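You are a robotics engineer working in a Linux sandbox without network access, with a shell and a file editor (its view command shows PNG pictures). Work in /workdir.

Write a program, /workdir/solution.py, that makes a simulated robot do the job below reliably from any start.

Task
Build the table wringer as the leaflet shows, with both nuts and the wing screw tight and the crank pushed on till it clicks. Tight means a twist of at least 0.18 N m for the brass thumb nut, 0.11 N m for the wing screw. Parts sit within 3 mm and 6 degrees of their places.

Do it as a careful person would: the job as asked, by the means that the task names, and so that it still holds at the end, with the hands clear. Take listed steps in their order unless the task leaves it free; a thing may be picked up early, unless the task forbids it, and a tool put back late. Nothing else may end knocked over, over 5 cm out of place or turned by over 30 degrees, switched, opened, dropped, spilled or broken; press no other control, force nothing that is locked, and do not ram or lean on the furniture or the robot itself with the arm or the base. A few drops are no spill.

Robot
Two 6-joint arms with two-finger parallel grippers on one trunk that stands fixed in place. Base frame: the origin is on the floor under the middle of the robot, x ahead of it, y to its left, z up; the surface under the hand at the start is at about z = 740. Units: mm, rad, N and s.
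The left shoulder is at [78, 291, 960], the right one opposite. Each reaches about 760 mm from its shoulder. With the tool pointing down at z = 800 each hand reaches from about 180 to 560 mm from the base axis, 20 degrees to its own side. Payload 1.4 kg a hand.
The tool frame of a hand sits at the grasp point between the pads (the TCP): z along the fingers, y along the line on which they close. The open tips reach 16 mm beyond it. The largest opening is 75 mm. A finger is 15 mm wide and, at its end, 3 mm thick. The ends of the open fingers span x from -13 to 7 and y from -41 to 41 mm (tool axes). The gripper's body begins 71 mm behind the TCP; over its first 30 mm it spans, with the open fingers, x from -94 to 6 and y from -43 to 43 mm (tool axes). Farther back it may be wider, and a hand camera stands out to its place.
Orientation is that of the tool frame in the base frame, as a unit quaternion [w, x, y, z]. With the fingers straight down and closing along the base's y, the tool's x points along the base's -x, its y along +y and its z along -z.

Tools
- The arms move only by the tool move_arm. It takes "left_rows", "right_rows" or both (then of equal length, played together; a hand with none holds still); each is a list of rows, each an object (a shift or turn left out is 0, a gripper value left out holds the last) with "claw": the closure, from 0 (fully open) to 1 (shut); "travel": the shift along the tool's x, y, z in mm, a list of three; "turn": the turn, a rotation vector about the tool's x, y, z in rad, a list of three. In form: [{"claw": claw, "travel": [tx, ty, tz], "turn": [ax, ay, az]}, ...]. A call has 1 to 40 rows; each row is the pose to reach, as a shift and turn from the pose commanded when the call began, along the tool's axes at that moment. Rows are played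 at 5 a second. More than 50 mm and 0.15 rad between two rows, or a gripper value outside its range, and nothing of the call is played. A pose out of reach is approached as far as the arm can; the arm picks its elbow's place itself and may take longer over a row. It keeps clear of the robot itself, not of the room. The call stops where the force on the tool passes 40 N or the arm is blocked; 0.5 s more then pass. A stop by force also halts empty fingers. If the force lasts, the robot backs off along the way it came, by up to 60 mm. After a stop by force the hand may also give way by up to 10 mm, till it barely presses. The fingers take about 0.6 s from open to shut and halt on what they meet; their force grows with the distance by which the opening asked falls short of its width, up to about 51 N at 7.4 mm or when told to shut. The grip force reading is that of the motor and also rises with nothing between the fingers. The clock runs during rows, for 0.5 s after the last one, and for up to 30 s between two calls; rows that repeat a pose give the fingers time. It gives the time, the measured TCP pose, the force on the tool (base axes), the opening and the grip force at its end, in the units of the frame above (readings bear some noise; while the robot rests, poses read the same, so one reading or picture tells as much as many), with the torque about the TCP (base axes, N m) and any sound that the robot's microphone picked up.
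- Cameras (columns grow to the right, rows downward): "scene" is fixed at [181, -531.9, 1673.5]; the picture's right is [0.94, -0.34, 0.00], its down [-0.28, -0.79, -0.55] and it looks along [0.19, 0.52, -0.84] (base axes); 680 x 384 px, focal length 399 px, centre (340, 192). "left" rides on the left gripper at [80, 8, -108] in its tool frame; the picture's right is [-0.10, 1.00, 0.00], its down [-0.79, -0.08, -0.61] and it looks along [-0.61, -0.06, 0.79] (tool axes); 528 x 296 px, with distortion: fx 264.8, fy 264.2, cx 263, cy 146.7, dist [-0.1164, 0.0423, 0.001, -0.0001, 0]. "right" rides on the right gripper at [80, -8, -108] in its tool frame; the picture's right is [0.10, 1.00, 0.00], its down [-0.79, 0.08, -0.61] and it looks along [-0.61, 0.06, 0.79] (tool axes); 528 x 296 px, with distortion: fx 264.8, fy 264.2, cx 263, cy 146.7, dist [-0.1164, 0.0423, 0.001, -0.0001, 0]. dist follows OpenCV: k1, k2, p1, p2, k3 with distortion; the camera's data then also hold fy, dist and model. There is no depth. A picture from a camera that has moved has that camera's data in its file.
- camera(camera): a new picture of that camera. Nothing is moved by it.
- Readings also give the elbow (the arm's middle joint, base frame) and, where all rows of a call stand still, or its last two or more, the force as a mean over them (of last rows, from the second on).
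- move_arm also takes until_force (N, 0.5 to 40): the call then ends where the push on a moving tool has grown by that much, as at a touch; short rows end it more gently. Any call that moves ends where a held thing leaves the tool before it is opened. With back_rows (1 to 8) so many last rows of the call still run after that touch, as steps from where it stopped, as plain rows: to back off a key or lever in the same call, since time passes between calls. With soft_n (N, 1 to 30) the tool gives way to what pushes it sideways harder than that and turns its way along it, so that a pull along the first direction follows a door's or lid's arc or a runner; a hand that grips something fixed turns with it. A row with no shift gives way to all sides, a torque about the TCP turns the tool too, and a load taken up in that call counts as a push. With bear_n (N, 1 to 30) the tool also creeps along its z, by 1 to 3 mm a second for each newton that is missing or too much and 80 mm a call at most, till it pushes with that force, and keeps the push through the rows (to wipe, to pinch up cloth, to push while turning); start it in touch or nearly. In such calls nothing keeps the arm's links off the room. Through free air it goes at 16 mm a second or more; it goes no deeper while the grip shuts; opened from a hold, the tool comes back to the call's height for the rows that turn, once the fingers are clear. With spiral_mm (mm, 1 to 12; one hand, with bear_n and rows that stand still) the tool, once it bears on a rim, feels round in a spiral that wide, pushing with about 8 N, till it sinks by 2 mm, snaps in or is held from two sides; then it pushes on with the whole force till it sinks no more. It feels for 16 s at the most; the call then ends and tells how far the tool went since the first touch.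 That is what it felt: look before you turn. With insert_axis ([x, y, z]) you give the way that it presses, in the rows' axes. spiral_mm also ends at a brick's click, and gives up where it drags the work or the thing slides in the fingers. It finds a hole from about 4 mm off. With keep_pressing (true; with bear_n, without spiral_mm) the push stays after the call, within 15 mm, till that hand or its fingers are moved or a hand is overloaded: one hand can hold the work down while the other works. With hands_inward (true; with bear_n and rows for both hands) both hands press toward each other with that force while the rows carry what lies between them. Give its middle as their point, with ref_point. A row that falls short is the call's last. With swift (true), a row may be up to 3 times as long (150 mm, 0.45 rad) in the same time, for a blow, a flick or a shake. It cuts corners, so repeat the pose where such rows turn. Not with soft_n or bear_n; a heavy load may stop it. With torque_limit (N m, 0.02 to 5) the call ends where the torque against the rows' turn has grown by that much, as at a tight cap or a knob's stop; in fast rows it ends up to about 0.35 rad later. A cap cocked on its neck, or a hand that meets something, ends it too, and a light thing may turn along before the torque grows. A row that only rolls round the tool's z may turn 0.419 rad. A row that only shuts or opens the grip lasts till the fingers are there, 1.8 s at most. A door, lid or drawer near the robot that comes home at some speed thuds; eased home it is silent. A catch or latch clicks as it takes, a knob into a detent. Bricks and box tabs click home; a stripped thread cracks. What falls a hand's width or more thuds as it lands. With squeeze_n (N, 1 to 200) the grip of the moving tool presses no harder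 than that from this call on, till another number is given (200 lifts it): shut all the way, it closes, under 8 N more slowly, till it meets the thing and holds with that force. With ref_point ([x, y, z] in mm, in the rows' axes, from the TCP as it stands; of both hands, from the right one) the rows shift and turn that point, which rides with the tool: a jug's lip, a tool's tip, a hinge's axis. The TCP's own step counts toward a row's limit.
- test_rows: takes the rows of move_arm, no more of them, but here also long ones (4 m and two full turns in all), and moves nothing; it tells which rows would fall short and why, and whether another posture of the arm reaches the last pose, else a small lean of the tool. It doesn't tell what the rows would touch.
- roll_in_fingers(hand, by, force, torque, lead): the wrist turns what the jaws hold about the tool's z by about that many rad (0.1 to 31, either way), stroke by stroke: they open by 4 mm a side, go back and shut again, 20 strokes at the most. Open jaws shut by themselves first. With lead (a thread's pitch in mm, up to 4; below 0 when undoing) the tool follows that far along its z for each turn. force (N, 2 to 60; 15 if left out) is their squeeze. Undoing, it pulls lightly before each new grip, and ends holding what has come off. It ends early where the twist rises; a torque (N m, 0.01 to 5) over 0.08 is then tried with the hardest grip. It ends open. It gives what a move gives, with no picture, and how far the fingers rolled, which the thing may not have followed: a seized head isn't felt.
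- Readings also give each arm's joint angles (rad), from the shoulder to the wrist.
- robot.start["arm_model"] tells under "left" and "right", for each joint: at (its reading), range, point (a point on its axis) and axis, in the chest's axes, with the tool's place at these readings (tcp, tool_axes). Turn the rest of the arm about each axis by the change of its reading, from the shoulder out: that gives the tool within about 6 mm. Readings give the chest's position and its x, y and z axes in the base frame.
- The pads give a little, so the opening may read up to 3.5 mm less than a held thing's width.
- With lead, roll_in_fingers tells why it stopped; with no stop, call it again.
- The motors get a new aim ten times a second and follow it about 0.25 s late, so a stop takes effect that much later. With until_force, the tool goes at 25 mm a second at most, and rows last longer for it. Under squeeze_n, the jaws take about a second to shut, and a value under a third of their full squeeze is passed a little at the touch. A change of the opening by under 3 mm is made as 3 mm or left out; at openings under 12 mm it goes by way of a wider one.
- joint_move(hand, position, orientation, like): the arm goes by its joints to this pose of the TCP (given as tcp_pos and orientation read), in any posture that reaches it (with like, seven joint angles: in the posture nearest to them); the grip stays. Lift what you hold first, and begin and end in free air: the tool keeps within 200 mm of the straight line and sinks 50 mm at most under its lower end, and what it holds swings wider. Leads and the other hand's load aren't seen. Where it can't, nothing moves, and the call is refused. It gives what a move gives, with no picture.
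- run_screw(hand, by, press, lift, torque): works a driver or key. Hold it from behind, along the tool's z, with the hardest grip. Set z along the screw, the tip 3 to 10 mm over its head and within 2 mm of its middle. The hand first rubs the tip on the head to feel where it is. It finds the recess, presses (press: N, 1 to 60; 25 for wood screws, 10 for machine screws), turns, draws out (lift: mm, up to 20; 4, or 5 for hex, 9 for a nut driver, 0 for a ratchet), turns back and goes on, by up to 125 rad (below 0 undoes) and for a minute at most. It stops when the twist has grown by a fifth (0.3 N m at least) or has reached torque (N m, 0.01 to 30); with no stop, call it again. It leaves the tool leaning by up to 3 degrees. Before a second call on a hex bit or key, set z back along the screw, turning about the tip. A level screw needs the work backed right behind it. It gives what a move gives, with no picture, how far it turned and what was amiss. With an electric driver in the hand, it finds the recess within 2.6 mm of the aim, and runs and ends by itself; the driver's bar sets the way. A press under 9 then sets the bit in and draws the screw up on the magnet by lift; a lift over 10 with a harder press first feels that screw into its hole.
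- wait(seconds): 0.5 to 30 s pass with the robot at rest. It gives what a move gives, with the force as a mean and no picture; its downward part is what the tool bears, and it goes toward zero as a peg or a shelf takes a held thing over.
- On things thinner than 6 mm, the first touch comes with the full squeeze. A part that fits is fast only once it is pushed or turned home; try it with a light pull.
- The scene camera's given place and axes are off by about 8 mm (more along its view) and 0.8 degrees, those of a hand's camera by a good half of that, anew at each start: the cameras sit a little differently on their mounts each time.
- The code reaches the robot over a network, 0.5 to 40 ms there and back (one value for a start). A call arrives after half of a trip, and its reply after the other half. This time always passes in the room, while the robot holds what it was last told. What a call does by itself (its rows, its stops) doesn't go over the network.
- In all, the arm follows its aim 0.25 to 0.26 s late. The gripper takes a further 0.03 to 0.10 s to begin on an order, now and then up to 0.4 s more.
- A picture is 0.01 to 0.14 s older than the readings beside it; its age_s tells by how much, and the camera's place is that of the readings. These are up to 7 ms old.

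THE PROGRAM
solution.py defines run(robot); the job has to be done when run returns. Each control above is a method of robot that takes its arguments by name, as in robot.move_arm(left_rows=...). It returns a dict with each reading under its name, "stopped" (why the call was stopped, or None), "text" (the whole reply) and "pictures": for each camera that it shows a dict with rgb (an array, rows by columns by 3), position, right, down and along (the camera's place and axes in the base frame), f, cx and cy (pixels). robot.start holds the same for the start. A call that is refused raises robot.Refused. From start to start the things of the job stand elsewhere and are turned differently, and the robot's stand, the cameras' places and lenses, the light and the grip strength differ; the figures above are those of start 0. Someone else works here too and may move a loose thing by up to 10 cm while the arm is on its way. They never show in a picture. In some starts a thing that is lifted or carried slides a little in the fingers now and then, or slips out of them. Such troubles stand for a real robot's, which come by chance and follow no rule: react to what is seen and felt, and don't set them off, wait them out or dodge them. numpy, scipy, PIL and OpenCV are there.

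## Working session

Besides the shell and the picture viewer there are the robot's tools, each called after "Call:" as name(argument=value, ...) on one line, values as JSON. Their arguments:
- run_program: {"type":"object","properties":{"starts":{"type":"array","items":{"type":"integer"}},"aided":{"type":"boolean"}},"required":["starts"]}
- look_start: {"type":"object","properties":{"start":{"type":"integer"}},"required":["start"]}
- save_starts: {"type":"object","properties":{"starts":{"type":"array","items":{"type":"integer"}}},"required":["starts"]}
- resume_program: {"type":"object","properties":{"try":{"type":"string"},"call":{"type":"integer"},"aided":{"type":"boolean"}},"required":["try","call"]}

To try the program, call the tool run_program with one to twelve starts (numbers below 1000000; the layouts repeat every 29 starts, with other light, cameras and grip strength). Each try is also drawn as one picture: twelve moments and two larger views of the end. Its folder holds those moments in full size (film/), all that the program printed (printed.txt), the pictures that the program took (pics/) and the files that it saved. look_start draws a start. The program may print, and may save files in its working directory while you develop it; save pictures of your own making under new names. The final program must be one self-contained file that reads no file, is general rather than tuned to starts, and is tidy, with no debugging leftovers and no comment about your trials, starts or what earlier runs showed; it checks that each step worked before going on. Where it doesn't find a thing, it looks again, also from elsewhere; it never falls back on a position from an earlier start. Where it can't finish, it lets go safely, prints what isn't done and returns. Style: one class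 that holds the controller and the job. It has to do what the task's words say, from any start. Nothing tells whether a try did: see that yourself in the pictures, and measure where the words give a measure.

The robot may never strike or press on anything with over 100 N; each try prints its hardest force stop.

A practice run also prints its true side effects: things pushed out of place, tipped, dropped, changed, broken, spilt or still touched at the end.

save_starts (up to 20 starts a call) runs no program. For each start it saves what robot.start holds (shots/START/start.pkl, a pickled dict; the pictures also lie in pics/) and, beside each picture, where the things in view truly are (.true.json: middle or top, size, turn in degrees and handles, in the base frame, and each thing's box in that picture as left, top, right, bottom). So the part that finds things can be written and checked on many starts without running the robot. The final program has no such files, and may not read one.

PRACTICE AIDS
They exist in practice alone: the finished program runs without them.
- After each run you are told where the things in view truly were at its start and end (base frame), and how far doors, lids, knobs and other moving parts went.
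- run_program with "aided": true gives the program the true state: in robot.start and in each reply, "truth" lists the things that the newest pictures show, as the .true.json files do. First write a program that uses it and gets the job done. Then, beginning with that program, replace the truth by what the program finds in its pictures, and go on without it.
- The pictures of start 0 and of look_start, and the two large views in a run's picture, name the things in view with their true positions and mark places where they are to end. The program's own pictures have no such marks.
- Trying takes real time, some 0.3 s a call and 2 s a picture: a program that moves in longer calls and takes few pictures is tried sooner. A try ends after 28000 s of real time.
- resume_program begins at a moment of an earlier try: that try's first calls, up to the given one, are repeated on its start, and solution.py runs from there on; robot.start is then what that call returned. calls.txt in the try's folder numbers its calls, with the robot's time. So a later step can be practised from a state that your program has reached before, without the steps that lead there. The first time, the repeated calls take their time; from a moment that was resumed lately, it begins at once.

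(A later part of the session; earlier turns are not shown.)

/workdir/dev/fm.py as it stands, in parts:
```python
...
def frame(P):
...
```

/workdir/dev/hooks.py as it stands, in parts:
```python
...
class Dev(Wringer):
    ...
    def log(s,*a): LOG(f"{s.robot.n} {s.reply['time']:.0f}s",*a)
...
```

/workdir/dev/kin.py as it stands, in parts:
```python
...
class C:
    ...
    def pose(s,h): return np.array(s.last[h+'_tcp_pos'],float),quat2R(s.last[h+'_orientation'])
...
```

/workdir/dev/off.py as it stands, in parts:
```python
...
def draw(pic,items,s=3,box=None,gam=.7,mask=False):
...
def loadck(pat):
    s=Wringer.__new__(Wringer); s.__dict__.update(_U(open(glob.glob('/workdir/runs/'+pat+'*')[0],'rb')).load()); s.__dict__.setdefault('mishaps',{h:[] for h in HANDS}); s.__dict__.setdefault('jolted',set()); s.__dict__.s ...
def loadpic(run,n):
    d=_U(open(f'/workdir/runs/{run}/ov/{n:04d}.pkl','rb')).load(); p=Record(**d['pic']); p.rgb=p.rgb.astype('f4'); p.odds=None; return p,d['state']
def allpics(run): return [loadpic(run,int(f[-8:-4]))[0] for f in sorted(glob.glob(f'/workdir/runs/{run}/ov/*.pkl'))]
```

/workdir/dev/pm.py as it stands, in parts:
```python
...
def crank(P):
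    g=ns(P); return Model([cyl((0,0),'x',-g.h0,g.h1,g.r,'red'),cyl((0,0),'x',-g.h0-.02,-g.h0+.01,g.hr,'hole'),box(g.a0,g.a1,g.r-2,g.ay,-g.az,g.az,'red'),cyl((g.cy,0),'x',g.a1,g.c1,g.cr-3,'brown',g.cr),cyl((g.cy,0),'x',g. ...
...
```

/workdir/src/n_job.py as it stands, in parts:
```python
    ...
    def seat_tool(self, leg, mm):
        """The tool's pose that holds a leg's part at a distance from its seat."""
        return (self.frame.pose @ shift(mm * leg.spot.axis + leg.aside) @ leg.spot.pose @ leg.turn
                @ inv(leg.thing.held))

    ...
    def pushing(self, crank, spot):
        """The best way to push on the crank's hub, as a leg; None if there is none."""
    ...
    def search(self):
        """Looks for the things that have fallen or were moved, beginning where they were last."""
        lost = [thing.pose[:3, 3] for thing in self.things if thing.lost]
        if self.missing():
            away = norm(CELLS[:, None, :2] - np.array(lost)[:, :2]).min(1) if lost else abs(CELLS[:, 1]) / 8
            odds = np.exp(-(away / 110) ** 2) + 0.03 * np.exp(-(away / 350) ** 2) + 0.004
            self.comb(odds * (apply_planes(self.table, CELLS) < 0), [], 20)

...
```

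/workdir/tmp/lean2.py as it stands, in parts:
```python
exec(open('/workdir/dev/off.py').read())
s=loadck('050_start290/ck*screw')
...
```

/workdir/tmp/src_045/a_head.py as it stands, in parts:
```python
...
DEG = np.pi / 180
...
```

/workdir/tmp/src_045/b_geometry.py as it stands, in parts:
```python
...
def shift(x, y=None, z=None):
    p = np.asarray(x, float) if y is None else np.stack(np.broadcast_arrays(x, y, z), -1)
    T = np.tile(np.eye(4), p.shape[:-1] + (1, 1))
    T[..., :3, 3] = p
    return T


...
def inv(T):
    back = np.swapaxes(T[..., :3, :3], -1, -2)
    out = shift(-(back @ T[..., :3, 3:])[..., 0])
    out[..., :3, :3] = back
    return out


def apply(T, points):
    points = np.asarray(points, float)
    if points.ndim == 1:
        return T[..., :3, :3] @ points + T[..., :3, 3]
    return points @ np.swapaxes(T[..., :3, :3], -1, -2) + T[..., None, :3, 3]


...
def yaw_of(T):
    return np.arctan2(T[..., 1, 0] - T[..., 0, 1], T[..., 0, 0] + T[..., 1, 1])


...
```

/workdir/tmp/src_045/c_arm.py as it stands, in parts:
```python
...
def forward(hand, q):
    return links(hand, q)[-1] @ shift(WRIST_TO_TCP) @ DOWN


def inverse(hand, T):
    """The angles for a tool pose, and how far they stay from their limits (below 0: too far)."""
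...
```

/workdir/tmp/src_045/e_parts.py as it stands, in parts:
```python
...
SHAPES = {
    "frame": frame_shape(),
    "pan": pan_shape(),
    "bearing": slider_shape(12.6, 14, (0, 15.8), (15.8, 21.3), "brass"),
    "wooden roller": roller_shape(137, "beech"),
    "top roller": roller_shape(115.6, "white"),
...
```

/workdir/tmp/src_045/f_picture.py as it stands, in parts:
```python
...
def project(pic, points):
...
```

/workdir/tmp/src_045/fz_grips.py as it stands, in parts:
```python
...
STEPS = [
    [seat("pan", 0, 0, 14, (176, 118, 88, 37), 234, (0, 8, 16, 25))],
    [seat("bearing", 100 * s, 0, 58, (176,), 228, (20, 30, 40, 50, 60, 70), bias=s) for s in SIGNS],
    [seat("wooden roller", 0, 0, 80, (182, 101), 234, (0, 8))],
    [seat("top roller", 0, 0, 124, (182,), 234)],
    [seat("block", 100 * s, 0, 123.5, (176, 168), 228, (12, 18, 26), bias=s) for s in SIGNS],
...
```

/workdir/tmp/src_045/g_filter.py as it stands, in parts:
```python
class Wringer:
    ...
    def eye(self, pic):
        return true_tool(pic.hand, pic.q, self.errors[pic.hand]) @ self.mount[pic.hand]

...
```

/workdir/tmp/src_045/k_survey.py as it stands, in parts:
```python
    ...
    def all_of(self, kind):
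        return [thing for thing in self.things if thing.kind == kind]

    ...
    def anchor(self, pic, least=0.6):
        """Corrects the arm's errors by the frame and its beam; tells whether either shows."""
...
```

```bash
cd /workdir; awk '/INSTALL crank/,/DONE/' runs/050_start299/log.txt | grep -v "meas\|route" | cut -c1-200 | head -70
```

```text
1199 2137s INSTALL crank [118.5   0.   80. ]
1199 2137s PLAN crank right cost 3.5 tilt -10 lean 0 at [15.4 21.5  3. ] [ 250.1 -107.2  751.9] -> [ 215.5 -150.2  751.9] cpu 0.9
1199 2137s PLAN crank left cost 5.7 tilt 10 lean 0 at [15.4 29.   0. ] [ 215.5 -150.2  751.9] -> [432.  193.9 820. ] cpu 0.9
1204 2147s   appr calls 2 miss [-0.4  0.8  1.4] F [-2.5, -1.9, 2.1]
1205 2148s   shut 7.2 [-4.5, -1.7, 4.0]
1207 2151s   load 1207 crank share 0.90 n 66 w 7.2 [-0.  -0.  -0.6] [-0.2  0.4 -0.1]
1209 2156s   load 1209 crank share 0.98 n 65 w 7.2 [ 0.1  0.1 -0.7] [-0.2  0.2 -0.2]
1214 2162s PLAN crank left cost 5.2 tilt 10 lean 0 at [15.4 29.   0. ] [ 215.3 -151.2  751.9] -> [432.  193.9 820. ] cpu 1.0
1221 2185s   appr calls 2 miss [-0.1  1.3 -0.2] F [-3.3, 8.6, 1.5]
1222 2186s   shut 7.4 [-2.1, 7.8, 2.9]
1224 2188s   load 1224 crank share 0.90 n 111 w 7.4 [-1.1 -0.2  0.1] [ 0.2 -0.3 -0.4]
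1227 2202s   load 1227 crank share 0.85 n 111 w 7.4 [-1.  -0.2  0.1] [-0.  -0.4 -0.1]
1231 2206s   load 1231 crank share 0.83 n 110 w 7.4 [-1.  -0.3  0. ] [-0.  -0.7 -0.1]
1235 2210s   creep to 13.5 True 28.8,0.2,-1.8 24.7,0.4,-0.7 20.3,-0.0,0.5 15.8,0.0,0.1 11.3,0.4,0.0 F [0.9, 1.5, -2.6]
1239 2215s   creep to -1.0 True 4.6,-0.2,-0.8 2.0,-0.2,-0.7 1.4,-0.4,-0.3 -0.3,-0.2,-0.2 F [3.3, 5.9, -7.0]
1269 2253s   GAUGE 1269 crank [4.6 0.5 1.1] True 0.88/260 [-2.1 -0.6  8.5]
1269 2253s SETBACK the crank does not click home
1269 2253s INSTALL crank [118.5   0.   80. ]
1270 2254s   ARRIVAL left [-42.9 -36.6  18.4]
1274 2260s   GAUGE 1274 crank None True 0.17/245 0.18/237 0.24/192 [-0.2 -0.1  0.2]
1277 2266s   GAUGE 1277 crank None True 0.20/149 0.27/194 0.41/158 [ 8.5 -0.2 -0.3]
1279 2269s   GAUGE 1279 crank None True 0.22/167 0.26/187 0.34/184 [ 0.2 -0.1  5.2]
1281 2271s   GAUGE 1281 crank None True 0.17/188 0.21/193 0.16/181 [-0.5  0.6  8.8]
1281 2271s SETBACK the crank does not click home
1281 2271s RECOVER
1285 2280s INSTALL crank [118.5   0.   80. ]
1285 2280s PLAN crank left cost 5.2 tilt 10 lean 0 at [15.4 29.   0. ] [507.1 201.2 751.9] -> [432.1 193.9 820. ] cpu 1.0
1290 2291s   appr calls 2 miss [-0.3 -1.1  1. ] F [-2.6, 0.9, 2.9]
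1291 2292s   shut 7.4 [2.3, -0.2, 1.6]
1293 2295s   load 1293 crank share 0.89 n 112 w 7.4 [-0.6 -0.2  0.5] [-0.3  0.   0.1]
1295 2298s   load 1295 crank share 0.85 n 112 w 7.4 [-0.5 -0.3  0.3] [-0.2 -0.1  0.1]
1299 2302s   load 1299 crank share 0.82 n 110 w 7.4 [-0.5 -0.3  0.2] [-0.1 -0.2  0. ]
1302 2306s   creep to 13.5 True 27.0,0.2,-1.4 23.0,0.8,-0.7 18.5,-0.1,0.7 14.4,0.0,1.0 F [2.5, 1.0, -1.6]
1305 2309s   creep to -1.0 True 4.3,-0.1,-0.7 0.2,0.2,-0.4 -1.0,-0.2,-0.2 F [2.9, 2.6, -7.7]
1335 2346s   GAUGE 1335 crank [4.3 1.2 0.5] True 0.92/251 [-2.4 -0.3  4.3]
1335 2346s SETBACK the crank does not click home
1335 2346s INSTALL crank [118.5   0.   80. ]
1360 2374s   GAUGE 1360 crank [ 5.3 -0.2  0.8] True 0.86/255 [-2.2 -0.9  8.4]
1360 2374s SETBACK the crank does not click home
1360 2374s INSTALL crank [118.5   0.   80. ]
1361 2376s   ARRIVAL left [-38.3 -37.2  20. ]
1365 2381s   GAUGE 1365 crank None True 0.20/199 0.22/216 0.23/198 [0.1 0.1 0. ]
1368 2386s   GAUGE 1368 crank None True 0.30/144 0.33/147 0.33/145 [-8.4  0.4 -0.7]
1370 2389s   GAUGE 1370 crank None True 0.23/112 0.35/105 0.46/102 [-8.1  0.3 -0.4]
1372 2392s   GAUGE 1372 crank None True 0.29/170 0.26/138 0.34/140 [-8.3  0.1  5.1]
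1372 2392s SETBACK the crank does not click home
1372 2392s RECOVER
1377 2403s INSTALL crank [118.5   0.   80. ]
1377 2403s PLAN crank left cost 6.4 tilt 0 lean 0 at [15.4 29.   3. ] [502.2 180.1 751.9] -> [432.1 193.9 820. ] cpu 0.8
1382 2412s   appr calls 2 miss [-1.4 -0.9 -0.1] F [-8.9, 1.3, 2.8]
1383 2413s   shut 7.2 [-2.4, 0.2, 2.8]
1385 2416s   load 1385 crank share 0.95 n 138 w 7.2 [-0.3 -0.2  0.5] [-0.3 -0.2 -0. ]
1387 2420s   load 1387 crank share 0.87 n 138 w 7.2 [-0.4 -0.2  0.5] [-0.5 -0.7  0. ]
1391 2424s   load 1391 crank share 0.86 n 138 w 7.2 [-0.4 -0.2  0.5] [-0.4 -0.6 -0.1]
1395 2428s   creep to 13.5 True 28.2,-2.4,-0.0 23.6,-2.0,0.7 19.2,-2.6,1.0 14.6,-2.2,0.8 11.8,-1.6,-0.2 F [2.3, 1.1, -4.0]
1397 2431s   creep to -1.0 True 3.0,-0.4,-0.3 -0.2,-0.5,-0.3 F [2.4, 1.4, -3.1]
1426 2467s   > move_arm | heard: snap
1428 2469s   GAUGE 1428 crank [-1.1 -1.1  0.1] True 0.86/220 [ 0.1 -0.4 -0.1]
1428 2469s CK crank cpu 465 rss 371
1429 2469s   GAUGE 1429 board [ 1.5 -0.1 -0.1] True 0.90/42 [-0.3  0.  -0.1]
1429 2469s INSTALL board [ 0.  57.6 88. ]
1429 2469s CK board cpu 465 rss 371
1430 2469s   GAUGE 1430 guide None False 0.00/0 0.00/0 0.00/0 [  0.   0. -90.]
1434 2482s   GAUGE 1434 guide [-1.3 -1.5  3.1] True 0.97/56 [  1.    0.7 -90. ]
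1434 2482s INSTALL guide [ 60.  -57.6 100. ]
1434 2482s CK guide cpu 465 rss 371
1435 2482s   GAUGE 1435 guide None False 0.00/0 0.00/0 0.00/0 [   0.    0. -135.]
1438 2489s   GAUGE 1438 guide [0.  0.2 0.2] True 0.95/62 [   0.3   -0.6 -135. ]
1438 2489s INSTALL guide [-60.  -57.6 100. ]
1438 2489s CK guide cpu 466 rss 371
```

```bash
cd /workdir; sed -n '1240,1246p;1262,1272p' runs/050_start299/calls.txt | cut -c1-260; awk '/INSTALL crank/,/DONE/' runs/050_start299/log.txt | sed -n 18,32p | cut -c1-260; grep -h "GAUGE.* spring" runs/0{41,43,45,50}*/log.txt | cut -c1-90 | awk '{print $6,$7,$8,$9,$10}' | tr '\n' ';'; echo; for f in runs/0{41,43,45,50}*/log.txt; do awk '/INSTALL crank/,/DONE/' $f | awk -v f=$f '/creep to -1/{a=$1} /heard: snap/{printf "%s:%d ", substr(f,6,12), $1-a}'; done
```

```text
1240 2216.3 s move_arm
1241 2217.4 s move_arm
1242 2219.2 s move_arm
1243 2220.3 s move_arm
1244 2226.0 s move_arm
1245 2226.0 s camera
1246 2227.3 s move_arm
1262 2245.3 s move_arm
1263 2246.4 s move_arm
1264 2247.5 s move_arm
1265 2248.6 s move_arm
1266 2249.7 s move_arm
1267 2250.9 s move_arm
1268 2252.8 s move_arm
1269 2252.8 s camera
1270 2254.2 s move_arm
1271 2254.3 s camera
1272 2257.2 s move_arm
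1227 2202s   meas 1227 beam share 0.00 n 0 sur 0 BAD [0. 0. 0.] [0. 0. 0.]
1227 2202s   load 1227 crank share 0.85 n 111 w 7.4 [-1.  -0.2  0.1] [-0.  -0.4 -0.1]
1231 2206s   meas 1231 frame share 0.87 n 222 sur 2  [-0.8  0.4  0.1] [ 0.1 -0.  -0. ]
1231 2206s   meas 1231 beam share 0.00 n 0 sur 0 BAD [0. 0. 0.] [0. 0. 0.]
1231 2206s   load 1231 crank share 0.83 n 110 w 7.4 [-1.  -0.3  0. ] [-0.  -0.7 -0.1]
1235 2210s   creep to 13.5 True 28.8,0.2,-1.8 24.7,0.4,-0.7 20.3,-0.0,0.5 15.8,0.0,0.1 11.3,0.4,0.0 F [0.9, 1.5, -2.6]
1239 2215s   creep to -1.0 True 4.6,-0.2,-0.8 2.0,-0.2,-0.7 1.4,-0.4,-0.3 -0.3,-0.2,-0.2 F [3.3, 5.9, -7.0]
1243 2220s   route cpu 1.8 rows 15
1245 2226s   meas 1245 frame share 0.90 n 276 sur 5  [-0.6  2.3 -0.9] [ 0.4  0.  -0.2]
1245 2226s   meas 1245 beam share 0.94 n 129 sur 0  [-0.5 -0.1  0.2] [-0.  0.  0.]
1269 2253s   meas 1269 frame share 0.77 n 224 sur 4  [-0.6  1.7  0.1] [ 0.2  0.1 -0.1]
1269 2253s   meas 1269 beam share 0.99 n 132 sur 2  [-0.6  0.   0.3] [-0.  0. -0.]
1269 2253s   GAUGE 1269 crank [4.6 0.5 1.1] True 0.88/260 [-2.1 -0.6  8.5]
1269 2253s SETBACK the crank does not click home
1269 2253s INSTALL crank [118.5   0.   80. ]
[-1.6 -0.1 -2.5] True 0.97/126;[1.8 0.5 1. ] True;[-0.2 1.3 -1.4] True 0.95/168;[-1.5 0.1 -2.3] True 0.99/129;[ 1.6 -0.7 -2.3] True;[ 1.4 -0.8 -4. ];[ 1.8 -0.9 -2.6] True;[-1.5 -0.6 -1.8] True 0.99/76;[-0.2 -0. -0.7] True 0.95/133;[ 1.5 -1.2 -4.6] True;[ 1.8 -0.1 -1.7] True;[ 1.4 -0.7 -4.3] True;[-1.8 0.8 -2.7] True 0.99/130;[ 1.8 0.1 -2.5] True;[ 1.5 0.1 -4.2] True;[ 1.8 0.9 -0.3] True;[ 1.4 0.4 -0.8] True;[-1.4 1. -4.5] True 0.96/123;[ 1.5 -0.2 -1.9] True;[-1.8 1.1 -2.3] True 0.98/129;[-1.2 0.1 -0.9] True 0.97/111;[-1.4 1.1 3. ] True;[ 1.8 0. -0.7] True;[ 0.1 -0.1 0.4] True;[-0.3 -0.6 -1.7] True 0.98/96;[-0.2 0.1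 0.3] True 0.96/89;[-1.3 0.1 0.4] True 0.99/118;[ 1.8 0.7 -2.4] True;[ 0. -0.7 -1.1] True;[-1.4 -0.3 -1.8] True 0.99/119;[-1.9 1.1 1.6] True 1.00/166;[-1.9 0.9 -3.2] True 0.98/152;
041_start155:27 041_start158:24 041_start159:18 041_start161:22 043_start202:21 043_start203:27 043_start207:18 043_start215:17 043_start223:39 045_start261:37 045_start268:35 045_start272:21 045_start280:57 045_start283:17 045_start284:30 045_start286:26 050_start290:27 050_start291:16 050_start294:18 050_start295:31 050_start298:22 050_start299:29 
```

```bash
cd /workdir; ls runs/050_start298/ runs/050_start298/film | head -60 | tr '\n' ' '; cat dev/mix.py; python3 dev/mix.py 050_start298 534,548,611,1275 2>&1 | tail -2; ls runs/050_start298/ov | awk 'substr($0,1,4)+0>600' | grep jpg | tr '\n' ' '
```

```text
runs/050_start298/: calls.txt ck0044_survey.pkl ck0120_swing.pkl ck0148_swing.pkl ck0166_placed.pkl ck0166_swing.pkl ck0235_pan.pkl ck0281_bearing.pkl ck0312_bearing.pkl ck0363_woodenroller.pkl ck0403_toproller.pkl ck0431_block.pkl ck0501_block.pkl ck0548_spring.pkl ck0611_beam.pkl ck0653_collar.pkl ck0679_collar.pkl ck0807_nut.pkl ck0922_nut.pkl ck1072_screw.pkl ck1117_board.pkl ck1177_board.pkl ck1208_guide.pkl ck1236_guide.pkl ck1282_crank.pkl ck1283_board.pkl ck1287_guide.pkl ck1291_guide.pkl film film.png log.txt ov pics printed.txt solution.py  runs/050_start298/film: 00_0s.png 01_51s.png 02_130s.png 03_244s.png 04_393s.png 05_538s.png 06_819s.png 07_1064s.png 08_1311s.png 09_1617s.png 10_1888s.png 11_2264s.png import sys,cv2,numpy as np,glob
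# mix.py run item,item  (item: call number, or fNN for a film picture) -> tmp/a.png
ims=[]; a=sys.argv[1:]
for run,ns in zip(a[::2],a[1::2]):
    for n in ns.split(','):
        ims.append(cv2.imread(glob.glob(f'/workdir/runs/{run}/film/{n[1:]}_*')[0] if n[0]=='f' else min(glob.glob(f'/workdir/runs/{run}/ov/*.jpg'),key=lambda f:abs(int(f[-8:-4])-int(n)))))
k=len(ims); c=1 if k==1 else 2 if k<=4 else 3; w=min(1056,1500//c); h=w*592//1056
def fit(i):
    s=min(w/i.shape[1],h/i.shape[0]); j=cv2.resize(i,None,fx=s,fy=s,interpolation=cv2.INTER_AREA)[:h,:w]; o=np.zeros((h,w,3),'u1'); o[:j.shape[0],:j.shape[1]]=j; return o
ims=[fit(i) for i in ims]
while len(ims)%c: ims.append(0*ims[0])
cv2.imwrite('/workdir/tmp/a.png',np.vstack([np.hstack(ims[i:i+c]) for i in range(0,len(ims),c)]))
0611.jpg 0614.jpg 0619.jpg 0621.jpg 0626.jpg 0629.jpg 0634.jpg 0637.jpg 0640.jpg 0653.jpg 0656.jpg 0662.jpg 0664.jpg 0667.jpg 0679.jpg 0682.jpg 0690.jpg 0692.jpg 0695.jpg 0698.jpg 0703.jpg 0705.jpg 0709.jpg 0719.jpg 0722.jpg 0747.jpg 0778.jpg 0810.jpg 0816.jpg 0818.jpg 0822.jpg 0833.jpg 0836.jpg 0862.jpg 0893.jpg 0926.jpg 0934.jpg 0936.jpg 0938.jpg 0941.jpg 0946.jpg 0948.jpg 0953.jpg 0957.jpg 0962.jpg 0964.jpg 0968.jpg 0979.jpg 0983.jpg 1008.jpg 1037.jpg 1076.jpg 1081.jpg 1083.jpg 1088.jpg 1092.jpg 1098.jpg 1100.jpg 1104.jpg 1117.jpg 1121.jpg 1126.jpg 1128.jpg 1133.jpg 1138.jpg 1142.jpg 1144.jpg 1148.jpg 1161.jpg 1177.jpg 1181.jpg 1187.jpg 1189.jpg 1193.jpg 1208.jpg 1211.jpg 1216.jpg 1219.jpg 1222.jpg 1236.jpg 1240.jpg 1245.jpg 1248.jpg 1252.jpg 1265.jpg 1282.jpg 1283.jpg 1284.jpg 1287.jpg 1288.jpg 1291.jpg 
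```

View /workdir/tmp/a.png

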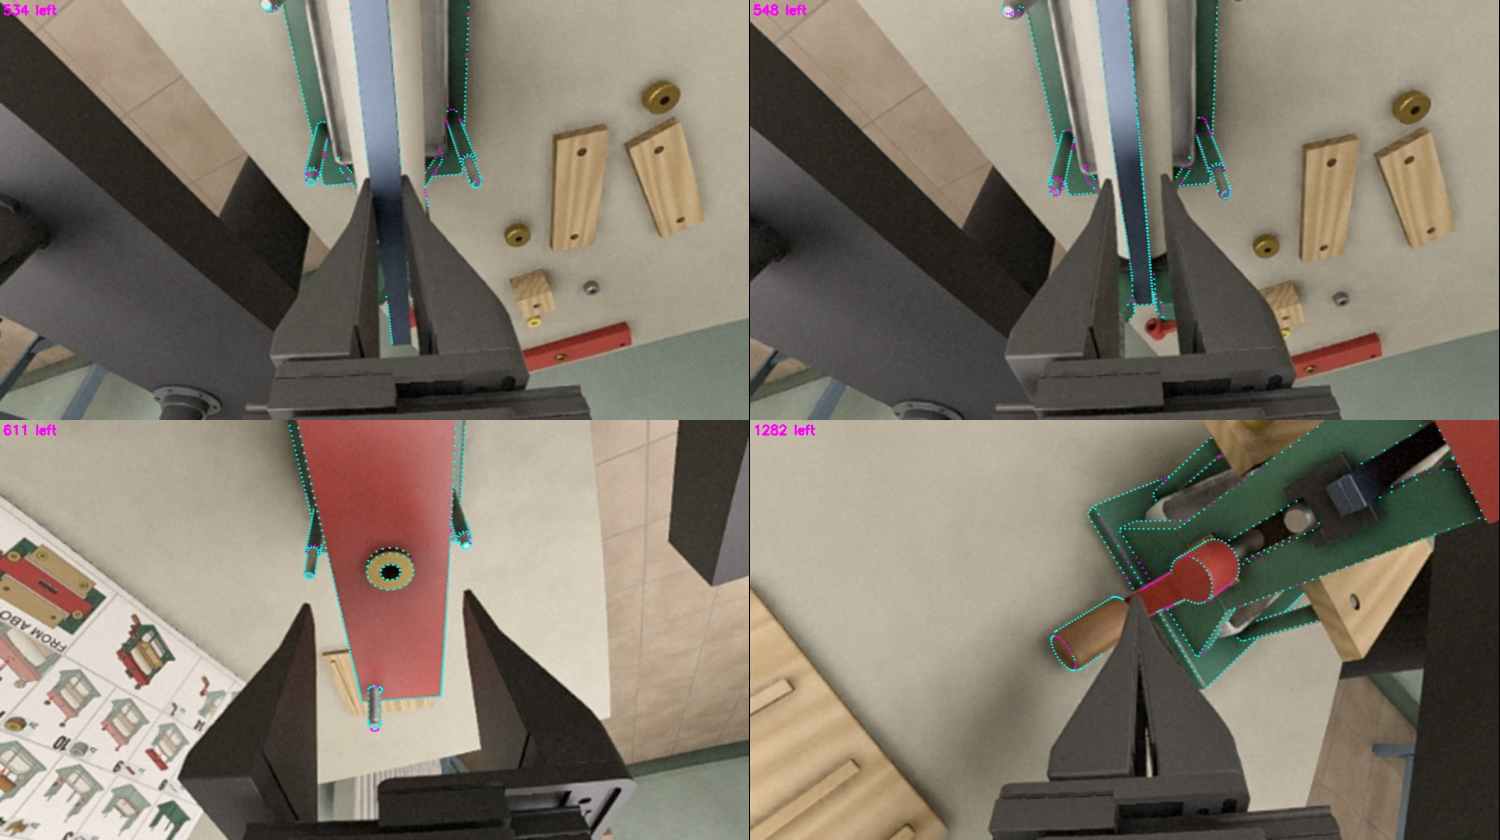

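```bash
cd /workdir; export OMP_NUM_THREADS=1; cat > tmp/spr.py <<'EOF'
exec(open('/workdir/dev/off.py').read())
ims=[]
for run,n in (('050_start298',548),('050_start298',1282),('050_start298',1265),('050_start290',1191)):
    if not glob.glob(f'runs/{run}/ov/{n:04d}.pkl'): continue
    pic,st=loadpic(run,n); s=loadck(run+'/ck*crank'); s.things=st['things']; s.errors=st['errors']; s.mount=st['mount']; s.frame=[t for t in s.things if t.kind=='frame'][0]
    s.anchor(pic) if 0 else None
    F=inv(s.eye(pic))@s.frame.pose; print(yaw_of(s.frame.pose)/DEG)
    for e in (1,-1):
        u=project(pic,apply(F,np.array([[e*112,0,150.]])))[0]
        if 0<u[0]<528 and 0<u[1]<296 and apply(F,np.array([e*112,0,150.]))[2]>0:
            a=np.clip(u-(45,35),0,(438,226)); 
            for items in ([],[(SHAPES['spring'],F@shift(0,0,145)),(SHAPES['block'],F@shift(e*100,0,123.5))]):
                im=draw(pic,items,4,(*a,*(a+(90,70))))[:276,:356].copy(); cv2.putText(im,f'{n} {e}',(4,20),0,.6,(255,0,255),2); ims.append(im)
while len(ims)%4: ims.append(0*ims[0])
cv2.imwrite('tmp/a.png',np.vstack([np.hstack(ims[i:i+4]) for i in range(0,len(ims),4)])[...,::-1])
EOF
python3 tmp/spr.py; cat src/h_find.py | sed -n 1,80p; sed -n '/^def seek/,/^def [a-r]/p' src/f_picture.py
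```

```text
68.06499179421374
68.01555880442778
68.01283653976988
34.529240649192886
    # -- finding things by their colours and shapes ---------------------------------------------

    def on_level(self, pic, pixels, z):
        """The points at height z that pixels show."""
        eye = self.eye(pic)
        rays = ray(pic, pixels) @ eye[:3, :3].T
        return eye[:3, 3] + rays * (z - eye[2, 3]) / np.minimum(rays[..., 2:], -1e-3)

    def free_pixels(self, pic, but=None):
        """The pixels that neither the hand nor a known thing explains."""
        if pic.odds is None:
            coarse = np.stack(np.meshgrid(*(np.arange(4, n, 8) for n in pic.size)), -1)
            points = self.on_level(pic, coarse, TABLE)
            inside = (abs(points[..., 0] - 470) < 230) & (abs(points[..., 1]) < 560)
            ground = cv2.resize(inside.astype("u1"), tuple(pic.size), interpolation=cv2.INTER_NEAREST)
            pic.odds = colour_odds(pic, (ground > 0) & ~pic.hidden)
        taken = np.zeros(pic.hidden.shape, "u1")
        for model, T in self.occluders(pic, but):
            if but is None or (model is not SHAPES["cradle"] and norm(apply(T, model.middle)) < norm(
                    apply(inv(self.eye(pic)) @ but.pose, but.model.middle)) + 30):
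                image, origin = paint(pic, model, T)
                taken |= cut_out((image >= 0).astype("u1"), -origin, taken.shape)
        return (~pic.hidden & (cv2.dilate(taken, np.ones((3, 3))) == 0)).astype("f4")

    def slide(self, pic, free, kind, poses, window):
        """The best of some poses, moved along the table to where the thing's colours are."""
        model, eye = SHAPES[kind], self.eye(pic)
        matches = [match_colours(pic, free, model, inv(eye) @ pose, window) for pose in poses]
        best = int(np.argmax([m.gain for m in matches]))
        match, middle = matches[best], apply(poses[best], model.middle)
        target = self.on_level(pic, project(pic, apply(match.T, model.middle)), middle[2])
        match.pose = shift(target - middle) @ poses[best]
        return match

    def guesses(self, pic, free, kind, lying, tried):
        """Poses at which a thing of this kind may lie, from the patches of its colour."""
        model, folds, eye = SHAPES[kind], FOLDS.get(kind, 2), self.eye(pic)
        middle = apply(lying, model.middle)
        stuff = "hole" if kind == "collar" else model.stuffs[0]
        mask = ((pic.odds["pit" if kind == "collar" else stuff] > 0.3) & (free > 0)).astype("u1")
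        if kind != "collar":
            mask = cv2.morphologyEx(mask, cv2.MORPH_CLOSE, np.ones((3, 3)))
        _, _, stats, centres = cv2.connectedComponentsWithStats(mask)
        for area, centre in zip(stats[1:, cv2.CC_STAT_AREA], centres[1:]):
            point = self.on_level(pic, centre, TABLE + 0.6 * middle[2])
            if area < 6 or not (110 < point[0] < 900 and abs(point[1]) < 760):
                continue
            place = shift(point[0], point[1], TABLE)
            image, _ = paint(pic, model, inv(eye) @ place @ shift(-middle * (1, 1, 0)) @ lying)
            ratio = area / max((model.stuffs[image] == stuff).sum(), 1)
            if not 0.2 < ratio < (8 if kind == "collar" else 3) or any(
                    norm(point[:2] - old) < 0.35 * model.radius for old in tried):
                continue
            step = np.clip(10 / model.radius, 10 * DEG, 20 * DEG)
            yaws = np.arange(0, 2 * np.pi / folds - 0.01, step) if folds else np.zeros(1)
            scale = pic.focal[0] / norm(point - eye[:3, 3])
            match = self.slide(pic, free, kind, place @ spin("z", yaws) @ shift(-middle * (1, 1, 0))
                               @ lying, int(0.6 * model.radius * scale) + 3)
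            for turns in ((-0.5, 0, 0.5), (-0.25, 0, 0.25)) if folds else ():
                poses = about(apply(match.pose, model.middle), spin("z", np.multiply(turns, step)))
                match = self.slide(pic, free, kind, poses @ match.pose, 6)
            if match.colour > (0 if kind == "collar" else 0.25) and match.sight > 0.3:
                if match.sight > 0.85:
                    tried.append(point[:2])
                yield match.pose

    def judge(self, kind, pose, views):
        """How well a thing at this pose agrees with all pictures, and a bettered pose."""
        model, merits, weights, poses = SHAPES[kind], [], [], []
        for pic, free in views:
            back = inv(self.eye(pic))
            middle = apply(back @ pose, model.middle)
            if middle[2] < 50 or (abs(project(pic, middle) - pic.centre) > pic.centre + 60).any():
                continue
            scale = pic.focal[0] / norm(middle)
            match = self.slide(pic, free, kind, [pose], int(8 * scale) + 2)
            if match.sight < (0.7 if model.radius < 40 else 0.3):
                continue
            R = pose[:3, :3]
            spread = model.slack.copy()
def seek(pic, model, T, motions, spread, others=()):
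    """The best fit of a model that may have made any of some motions, in its own axes."""
    edges = visible_edges(pic, model, T, others)
    if len(edges.points) < 8:
        return fit_edges(pic, model, T, spread, others)
    points = apply(T @ motions, edges.points)
    pixels, aside, fits = project(pic, points), 1.5 * edges.normals, []
    step = norm(sample(pic.rgb, pixels + aside) - sample(pic.rgb, pixels - aside))
    score = (np.minimum(step, 40) * in_view(pic, points)) @ edges.weights
    for _ in range(3):
        best = score.argmax()
        fits.append(fit_edges(pic, model, T @ motions[best], spread, others))
        score[norm(pixels - pixels[best]).mean(1) < 4] = 0
    return max(fits, key=lambda fit: fit.share * min(fit.count / edges.weights.sum() + 0.3, 1))


# The edges of a finger that its own camera sees: both ends (x, y beyond the pad, z), the number
# of points, and on which side the finger lies.
FINGER_EDGES = (((6.55, 2.7, 15.7), (6.56, 7.5, -11.5), 8, 1),
                ((6.56, 7.5, -11.5), (6.76, 23.1, -49.3), 14, 1),
                ((6.3, 0.1, 15.7), (-4.4, 0.1, 15.6), 4, -1),
                ((-4.4, 0.1, 15.6), (-17.0, 0.1, 1.7), 8, -1),
                ((-17.0, 0.1, 1.7), (-40.4, 1.7, -24.3), 10, -1))


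def finger_edges(pic, mounts, width):
```

View /workdir/tmp/a.png

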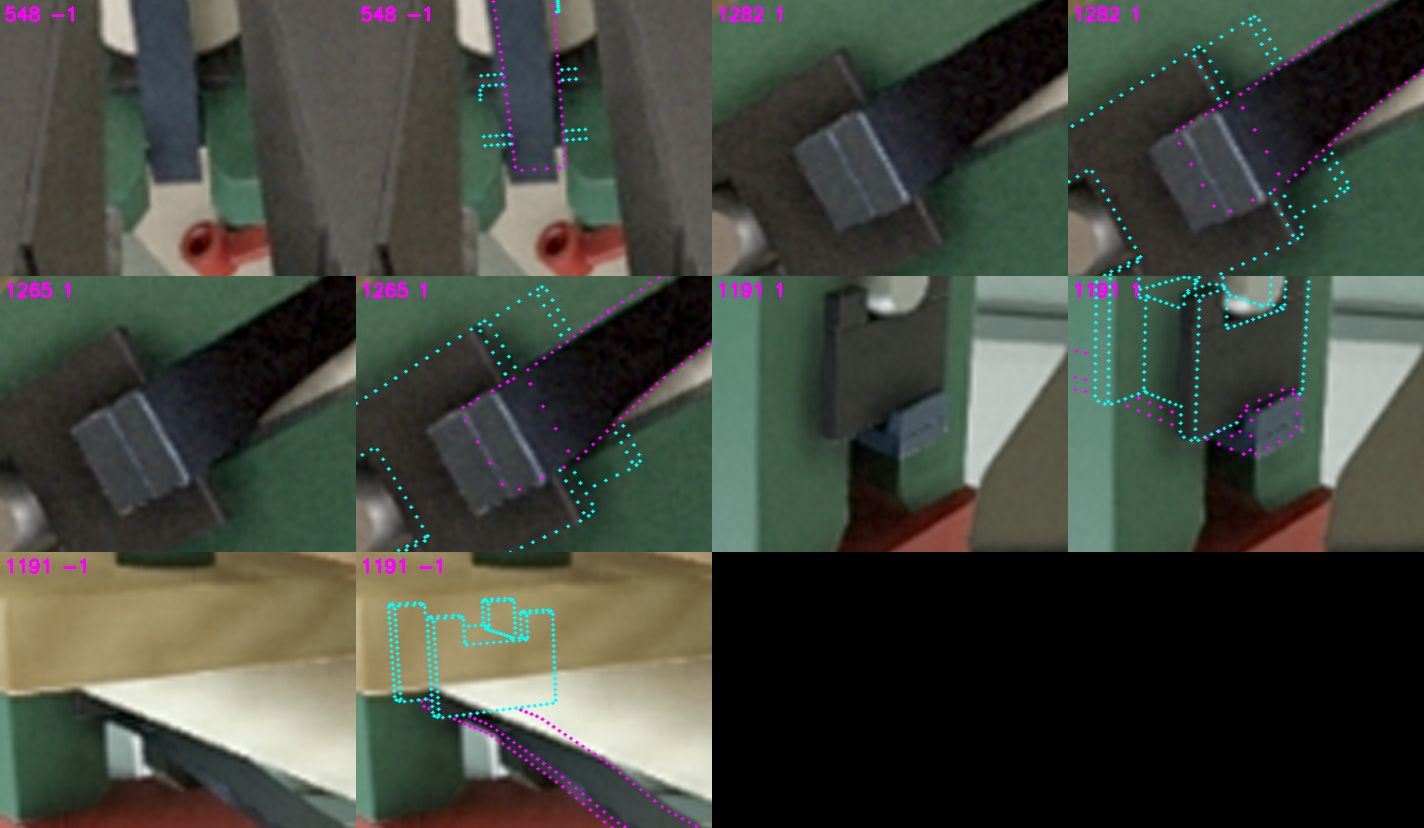

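```bash
cd /workdir; export OMP_NUM_THREADS=1; cat > tmp/push.py <<'EOF'
exec(open('/workdir/dev/off.py').read())
import re
for d in sorted(glob.glob('runs/0[45][0135]_start*')):
    L=open(d+'/log.txt').read().split('INSTALL crank',1)
    cks=sorted(glob.glob(d+'/ck*crank.pkl'))
    if len(L)<2 or not cks: continue
    a=int(re.search(r'\n(\d+) \d+s   creep to -1',L[1])[1]); b=re.search(r'\n(\d+) \d+s.*heard: snap',L[1]); b=int(b[1]) if b else 0
    try:
        s=loadck(cks[0][5:]); crank=s.all_of('crank')[0]; leg=s.pushing(crank,STEPS[-1][0])
    except Exception as e: print(d,e); continue
    T=s.seat_tool(leg,0); q=inverse(leg.hand,T)[0]; ax=s.frame.pose[:3,0]
    lev=np.array([(apply(forward(leg.hand,q+1e-4*e),(0,0,16))-apply(forward(leg.hand,q),(0,0,16)))@ax/1e-4 for e in np.eye(6)])
    print(d[5:],leg.hand[0],b-a,'slope',round(np.degrees(np.arccos(-T[:3,2]@ax))),lev.round(), 'c',round((lev**2/np.array([80,80,80,20,10,10])).sum()/1000,2), L[1].count('does not click'))
EOF
python3 tmp/push.py; cat src/k_survey.py | sed -n '/def look_at/,/def [a-k]/p'; sed -n '/def anchor/,/def [b-z]/p' src/*.py; sed -n '/def locate/,$p' src/h_find.py
```

```text
040_start113 r 24 slope 35 [ 57. 143. 392. 174.  29. -13.] c 3.83 0
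040_start114 r 20 slope 75 [101. 132. 348. 126. -21.  37.] c 2.83 0
040_start122 l 27 slope 75 [ 236. -138. -285. -176.   -5.   43.] c 3.68 0
040_start124 l 23 slope 55 [ 270. -133. -274.  -91.  -80.   36.] c 3.25 0
041_start155 r 27 slope 45 [ 48. 136. 360. 133.  74.  27.] c 3.38 0
041_start158 l 24 slope 75 [ 302. -136. -254. -119.    8.   43.] c 3.07 0
041_start159 r 18 slope 55 [ 67. 130. 333. 102.  77.  31.] c 2.87 0
041_start161 l 22 slope 55 [ 313. -128. -259. -138.  -20.   36.] c 3.39 0
043_start202 r 21 slope 35 [-66. 122. 318. 115.  45. -22.] c 2.41 0
043_start203 l 27 slope 75 [ 326. -134. -242. -117.   24.   43.] c 3.21 0
043_start207 r 18 slope 55 [ 37. 124. 318. 103.  46.  31.] c 2.31 0
043_start215 r 17 slope 25 [-174.   42.  118.   53.  -88.   -0.] c 1.48 0
043_start223 l 39 slope 45 [ 499.  -59. -126.  -85.  134.  -27.] c 5.59 1
045_start261 l 37 slope 65 [ 314. -132. -257. -153.   10.   35.] c 3.58 1
045_start268 r 35 slope 55 [ 63. 136. 373. 156.  52.  31.] c 3.59 1
045_start272 l 21 slope 35 [ 410.  -83. -176.  -96.   50.  -25.] c 3.35 0
045_start280 l 57 slope 35 [ 408.  -73. -163.  -96.   89.  -22.] c 3.79 1
045_start283 r 17 slope 25 [-126.   83.  197.   49.   40.   19.] c 1.08 0
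045_start284 l 30 slope 65 [ 281. -129. -266. -168.   27.    0.] c 3.57 0
045_start286 l 26 slope 35 [ 440.  -66. -121.  -59.   36.   13.] c 2.97 0
050_start290 l 27 slope 65 [ 315. -126. -275. -175.   42.  -40.] c 4.26 0
050_start291 r 16 slope 45 [-17. 105. 258.  72.  24.  31.] c 1.38 0
050_start294 r 18 slope 55 [ 42. 124. 320. 103.  48.  31.] c 2.35 0
050_start295 l 31 slope 55 [ 308. -128. -268. -138.  -20.   36.] c 3.41 0
050_start298 l 22 slope 45 [ 297. -124. -264. -114.  -42.   31.] c 3.08 0
050_start299 l 187 slope 35 [ 386.  -75. -166.  -96.   79.  -25.] c 3.42 5
    def look_at(self, points, hands=HANDS):
        """Takes a picture of some points from a good place."""
        for _ in range(5):
            hand, tool = self.viewpoint(points, np.ones(len(points)), hands)
            if hand:
                self.travel(hand, tool, 5)
                return self.look(hand)
        raise Setback("no camera can be brought to where it is needed")

    def comb(self, weights, pics, tries):
    def anchor(self, pic, least=0.6):
        """Corrects the arm's errors by the frame and its beam; tells whether either shows."""
        marks = [self.frame] + [thing for thing in self.all_of("beam") if thing.seat]
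        fits = [self.locate(pic, thing, least) for thing in marks]
        if not any(fit.good for fit in fits) and sum(fit.count for fit in fits) > 60:
            self.shake(pic.hand, 0.6 * DEG)
            fits = [self.locate(pic, thing, least + 0.05) for thing in marks]
        return any(fit.good for fit in fits)

    def misplaced(self, pic):
    def locate(self, pic, thing, least=0.55, insist=False):
        """Measures a thing; where its place in the picture is unsure, its colours lead the way."""
        expected, H = self.expect(pic, thing)
        middle = apply(expected, thing.model.middle)
        if middle[2] < 30 or not in_view(pic, apply(expected, thing.model.points[::5])).any():
            return Record(good=False, count=0, share=0)
        sigma = np.sqrt(np.trace(H[:3] @ self.cov @ H[:3].T)) * pic.focal[0] / norm(middle)
        start = None
        if sigma > 3:
            free, start = self.free_pixels(pic, thing), expected
            for window in (int(min(2.5 * sigma, 70)), 6):
                start = match_colours(pic, free, thing.model, start, window).T
        fit = self.measure(pic, thing, start, least)
        if not fit.good and fit.count and insist:
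            x, y, turn = grid(*[np.arange(-9, 9.1, 1.5)] * 2, np.arange(-6, 6.1, 2) / thing.model.radius)
            motions = inv(thing.pose) @ shift(x, y, 0) @ about(thing.pose[:3, 3], spin("z", turn))
            spread = np.diag([1] * 3 + [1e-4] * 3) + thing.model.slack
            start = seek(pic, thing.model, expected, motions @ thing.pose, spread,
                         self.occluders(pic, thing)).T
            self.loosen(thing, 3, 2 / thing.model.radius)
            fit = self.measure(pic, thing, start, least - 0.13)
        return fit
```

```bash
cd /workdir; cp -r src tmp/src_050; cat dev/ed.py; sed -n '/def judge/,/def locate/p' src/h_find.py; sed -n '/def viewpoint/,$p' src/k_survey.py
```

```text
import os
def _f(f): return '/workdir/'+f if '/' in f else f'/workdir/src/{f}.py'
def sub(f,a,b,c=1):
    f=_f(f); s=open(f).read(); assert a in s,(f,a); open(f,'w').write(s.replace(a,b,c))
def cut(f,a,b,new):
    f=_f(f); s=open(f).read(); i=s.index(a); j=s.index(b,i) if b else len(s); open(f,'w').write(s[:i]+new+s[j:])
    def judge(self, kind, pose, views):
        """How well a thing at this pose agrees with all pictures, and a bettered pose."""
        model, merits, weights, poses = SHAPES[kind], [], [], []
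        for pic, free in views:
            back = inv(self.eye(pic))
            middle = apply(back @ pose, model.middle)
            if middle[2] < 50 or (abs(project(pic, middle) - pic.centre) > pic.centre + 60).any():
                continue
            scale = pic.focal[0] / norm(middle)
            match = self.slide(pic, free, kind, [pose], int(8 * scale) + 2)
            if match.sight < (0.7 if model.radius < 40 else 0.3):
                continue
            R = pose[:3, :3]
            spread = model.slack.copy()
            spread[:3, :3] += R.T @ np.diag([9, 9, 0.5]) @ R
            spread[3:, 3:] += R.T @ np.diag([3e-5, 3e-5, 0.01]) @ R
            fit = fit_edges(pic, model, back @ match.pose, spread, self.occluders(pic, None),
                            reaches=(2.5,) if model.radius < 40 else (5, 2.5))
            merits.append(fit.share + 0.3 * min(match.colour + 0.6 * (kind == "collar"), 1.3))
            weights.append((scale * match.sight) ** 3)
            turn = yaw_of(inv(back) @ fit.T @ inv(pose))
            centre = apply(inv(back) @ fit.T, model.middle)
            poses.append(shift((centre - apply(pose, model.middle)) * (1, 1, 0))
                         @ about(apply(pose, model.middle), spin("z", turn)) @ pose)
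        if not merits:
            return 0, pose
        best = np.argmax(np.multiply(merits, weights))
        return (np.dot(merits, weights) + 0.6 * 0.03) / (sum(weights) + 0.03), poses[best]

    def rests(self, kind):
        """The ways in which a thing that is looked for may lie; the rollers come in their cradle."""
        rests = [LYING.get(kind, np.eye(4))]
        if kind in SUPPORTS:
            rests.append(shift(0, 0, SUPPORTS[kind][1]) @ rests[0])
        if any(thing.lost for thing in self.all_of(kind)):
            return rests + [FLIPPED_CRANK] * (kind == "crank")
        return rests[1:] if "roller" in kind else rests[:1]

    def has_place(self, kind, pose, found):
        """Whether a thing can lie at a pose, for all that is known of the other things."""
        middle = apply(pose, SHAPES[kind].middle)
        support, height = SUPPORTS.get(kind, (None, 0))
        if self.table is not None and apply_planes(self.table, middle) > 0:
            return False
        for other, T in found + [(t.kind, t.pose) for t in self.things if not (t.hand or t.lost)]:
            if other == support:
                over = distance(SHAPES[other], apply(inv(T), [(*middle[:2], TABLE + 4)]))[0] < 2
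                if over != (pose[2, 3] - TABLE - LYING.get(kind, np.eye(4))[2, 3] > height / 2):
                    return False
            elif (distance(SHAPES[other], apply(inv(T), [middle]))[0] < 7
                  or (other == kind and norm(middle - apply(T, SHAPES[kind].middle)) < 25)):
                return False
        return True

    def find(self, wanted, pics, thorough):
        """Looks for things ({kind: number}) in pictures; gives (kind, pose) of those it finds."""
        views = [(pic, self.free_pixels(pic)) for pic in pics]
        rated = []
        for kind in wanted:
            tried, judged = [], []
            for pose in [pose for view, lying in product(views, self.rests(kind))
                         for pose in self.guesses(*view, kind, lying, [] if thorough else tried)]:
                if not any(self.same(kind, pose, old, 6, 0.15) for old in judged):
                    judged.append(pose)
                    rated.append((*self.judge(kind, pose, views), kind))
        found = []
        for merit, pose, kind in sorted(rated, key=lambda r: -r[0]):
            if (merit > (0.85 if SHAPES[kind].radius < 60 else 0.7) and self.has_place(kind, pose, found)
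                    and sum(k == kind for k, _ in found) < wanted[kind]):
                found.append((kind, pose))
        return found

    @staticmethod
    def same(kind, A, B, mm, rad):
        folds = FOLDS.get(kind, 2)
        turn = wrap(yaw_of(A @ inv(B)), 2 * np.pi / folds) if folds else 0
        return norm(A[:3, 3] - B[:3, 3]) < mm and abs(turn) < rad

    def fit_askew(self, pic, thing):
        """Fits a long thing that may have come to lean on another; tells whether that worked."""
        back, others = inv(self.eye(pic)), self.occluders(pic, thing)
        x, y, turn = grid(np.arange(-48, 49, 16), np.arange(-48, 49, 16), (0, -0.25, 0.25))
        starts = shift(x, y, 6) @ about(apply(thing.pose, thing.model.middle), spin("z", turn)) @ thing.pose
        fits = [fit_edges(pic, thing.model, back @ start, np.diag([100] * 3 + [0.02] * 3), others,
                          reaches=(10, 6, 4, 2.5)) for start in starts]
        best = max(fits, key=lambda fit: (fit.share - 0.6) * fit.count)
        pose, lying = inv(back) @ best.T, LYING.get(thing.kind, np.eye(4))
        low = apply(pose, thing.model.corners)[:, 2].min() - TABLE
        if best.share > 0.8 and best.count > 50 and -8 < low < 45:
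            for guess in (flat(*pose[:2, 3], yaw_of(pose)) @ lying, pose):
                thing.pose = guess
                self.doubt(thing, 4, 0.04)
                if self.measure(pic, thing, least=best.share - 0.1).good:
                    return True
        return False

    def locate(self, pic, thing, least=0.55, insist=False):
    def viewpoint(self, points, weights, hands=HANDS):
        """The hand and the pose from which some points are seen best."""
        best, count = (0, None, None), 500
        for hand in hands:
            targets = points[self.random.choice(len(points), count, p=weights / weights.sum())]
            yaw, tilt, lean, away = self.random.uniform((-2, -0.3, -0.4, 190), (2, 0.9, 0.4, 380),
                                                        (count, 4)).T
            heading = np.arctan2(*(targets - shoulder(hand))[:, 1::-1].T)
            turns = (spin("z", heading) @ spin("y", -tilt) @ spin("x", lean) @ spin("z", yaw) @ DOWN)
            line = self.mount[hand][:3, 3] + np.outer(away, (-0.42, 0, 0.91))
            tools = shift(targets) @ turns @ shift(-line)
            tools = tools[self.reach(hand, tools) > 0.12]
            effort = 1 + norm(tools[:, :3, 3] - self.tool(hand)[:3, 3]) / 1500
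            merit = self.sight(hand, tools @ self.mount[hand], points, False) @ weights / effort
            order = np.argsort(-merit)[:60]
            if len(order):
                order = order[self.clearance(hand, tools[order], self.opening[hand], alone=True) > 22][:16]
            for k in order:
                merit = self.sight(hand, tools[[k]] @ self.mount[hand], points)[0] @ weights / effort[k]
                best = max(best, (merit, hand, tools[k]), key=lambda b: b[0])
        return best[1:]

    def look_at(self, points, hands=HANDS):
        """Takes a picture of some points from a good place."""
        for _ in range(5):
            hand, tool = self.viewpoint(points, np.ones(len(points)), hands)
            if hand:
                self.travel(hand, tool, 5)
                return self.look(hand)
        raise Setback("no camera can be brought to where it is needed")

    def comb(self, weights, pics, tries):
        """Takes more pictures of the likely cells of the table till no part is missing."""
        def discount(pic):
            weights[:] *= np.exp(-2.5 * self.sight(pic.hand, self.eye(pic)[None], CELLS)[0])

        weights *= self.gaps(CELLS[None])[0] > 8
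        for pic in pics:
            discount(pic)
        for _ in range(tries):
            if not self.missing():
                return
            hand, tool = self.viewpoint(CELLS, weights)
            if hand:
                with suppress(Setback):
                    self.travel(hand, tool, 5)
                pics = [self.look(hand)]
                self.anchor(pics[0])
                discount(pics[0])
                for kind, pose in self.find(self.missing(), pics, True):
                    with suppress(Setback):
                        pics[1:] = [self.look_at(apply(pose, SHAPES[kind].points))]
                        self.anchor(pics[1])
                    self.collect(pics)

    def anchor(self, pic, least=0.6):
        """Corrects the arm's errors by the frame and its beam; tells whether either shows."""
        marks = [self.frame] + [thing for thing in self.all_of("beam") if thing.seat]
        fits = [self.locate(pic, thing, least) for thing in marks]
        if not any(fit.good for fit in fits) and sum(fit.count for fit in fits) > 60:
            self.shake(pic.hand, 0.6 * DEG)
            fits = [self.locate(pic, thing, least + 0.05) for thing in marks]
        return any(fit.good for fit in fits)

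    def misplaced(self, pic):
        """Whether much of the frame should show in a picture, and does not."""
        fit = self.measure(pic, self.frame)
        return fit.count > 120 and fit.share < 0.45
```

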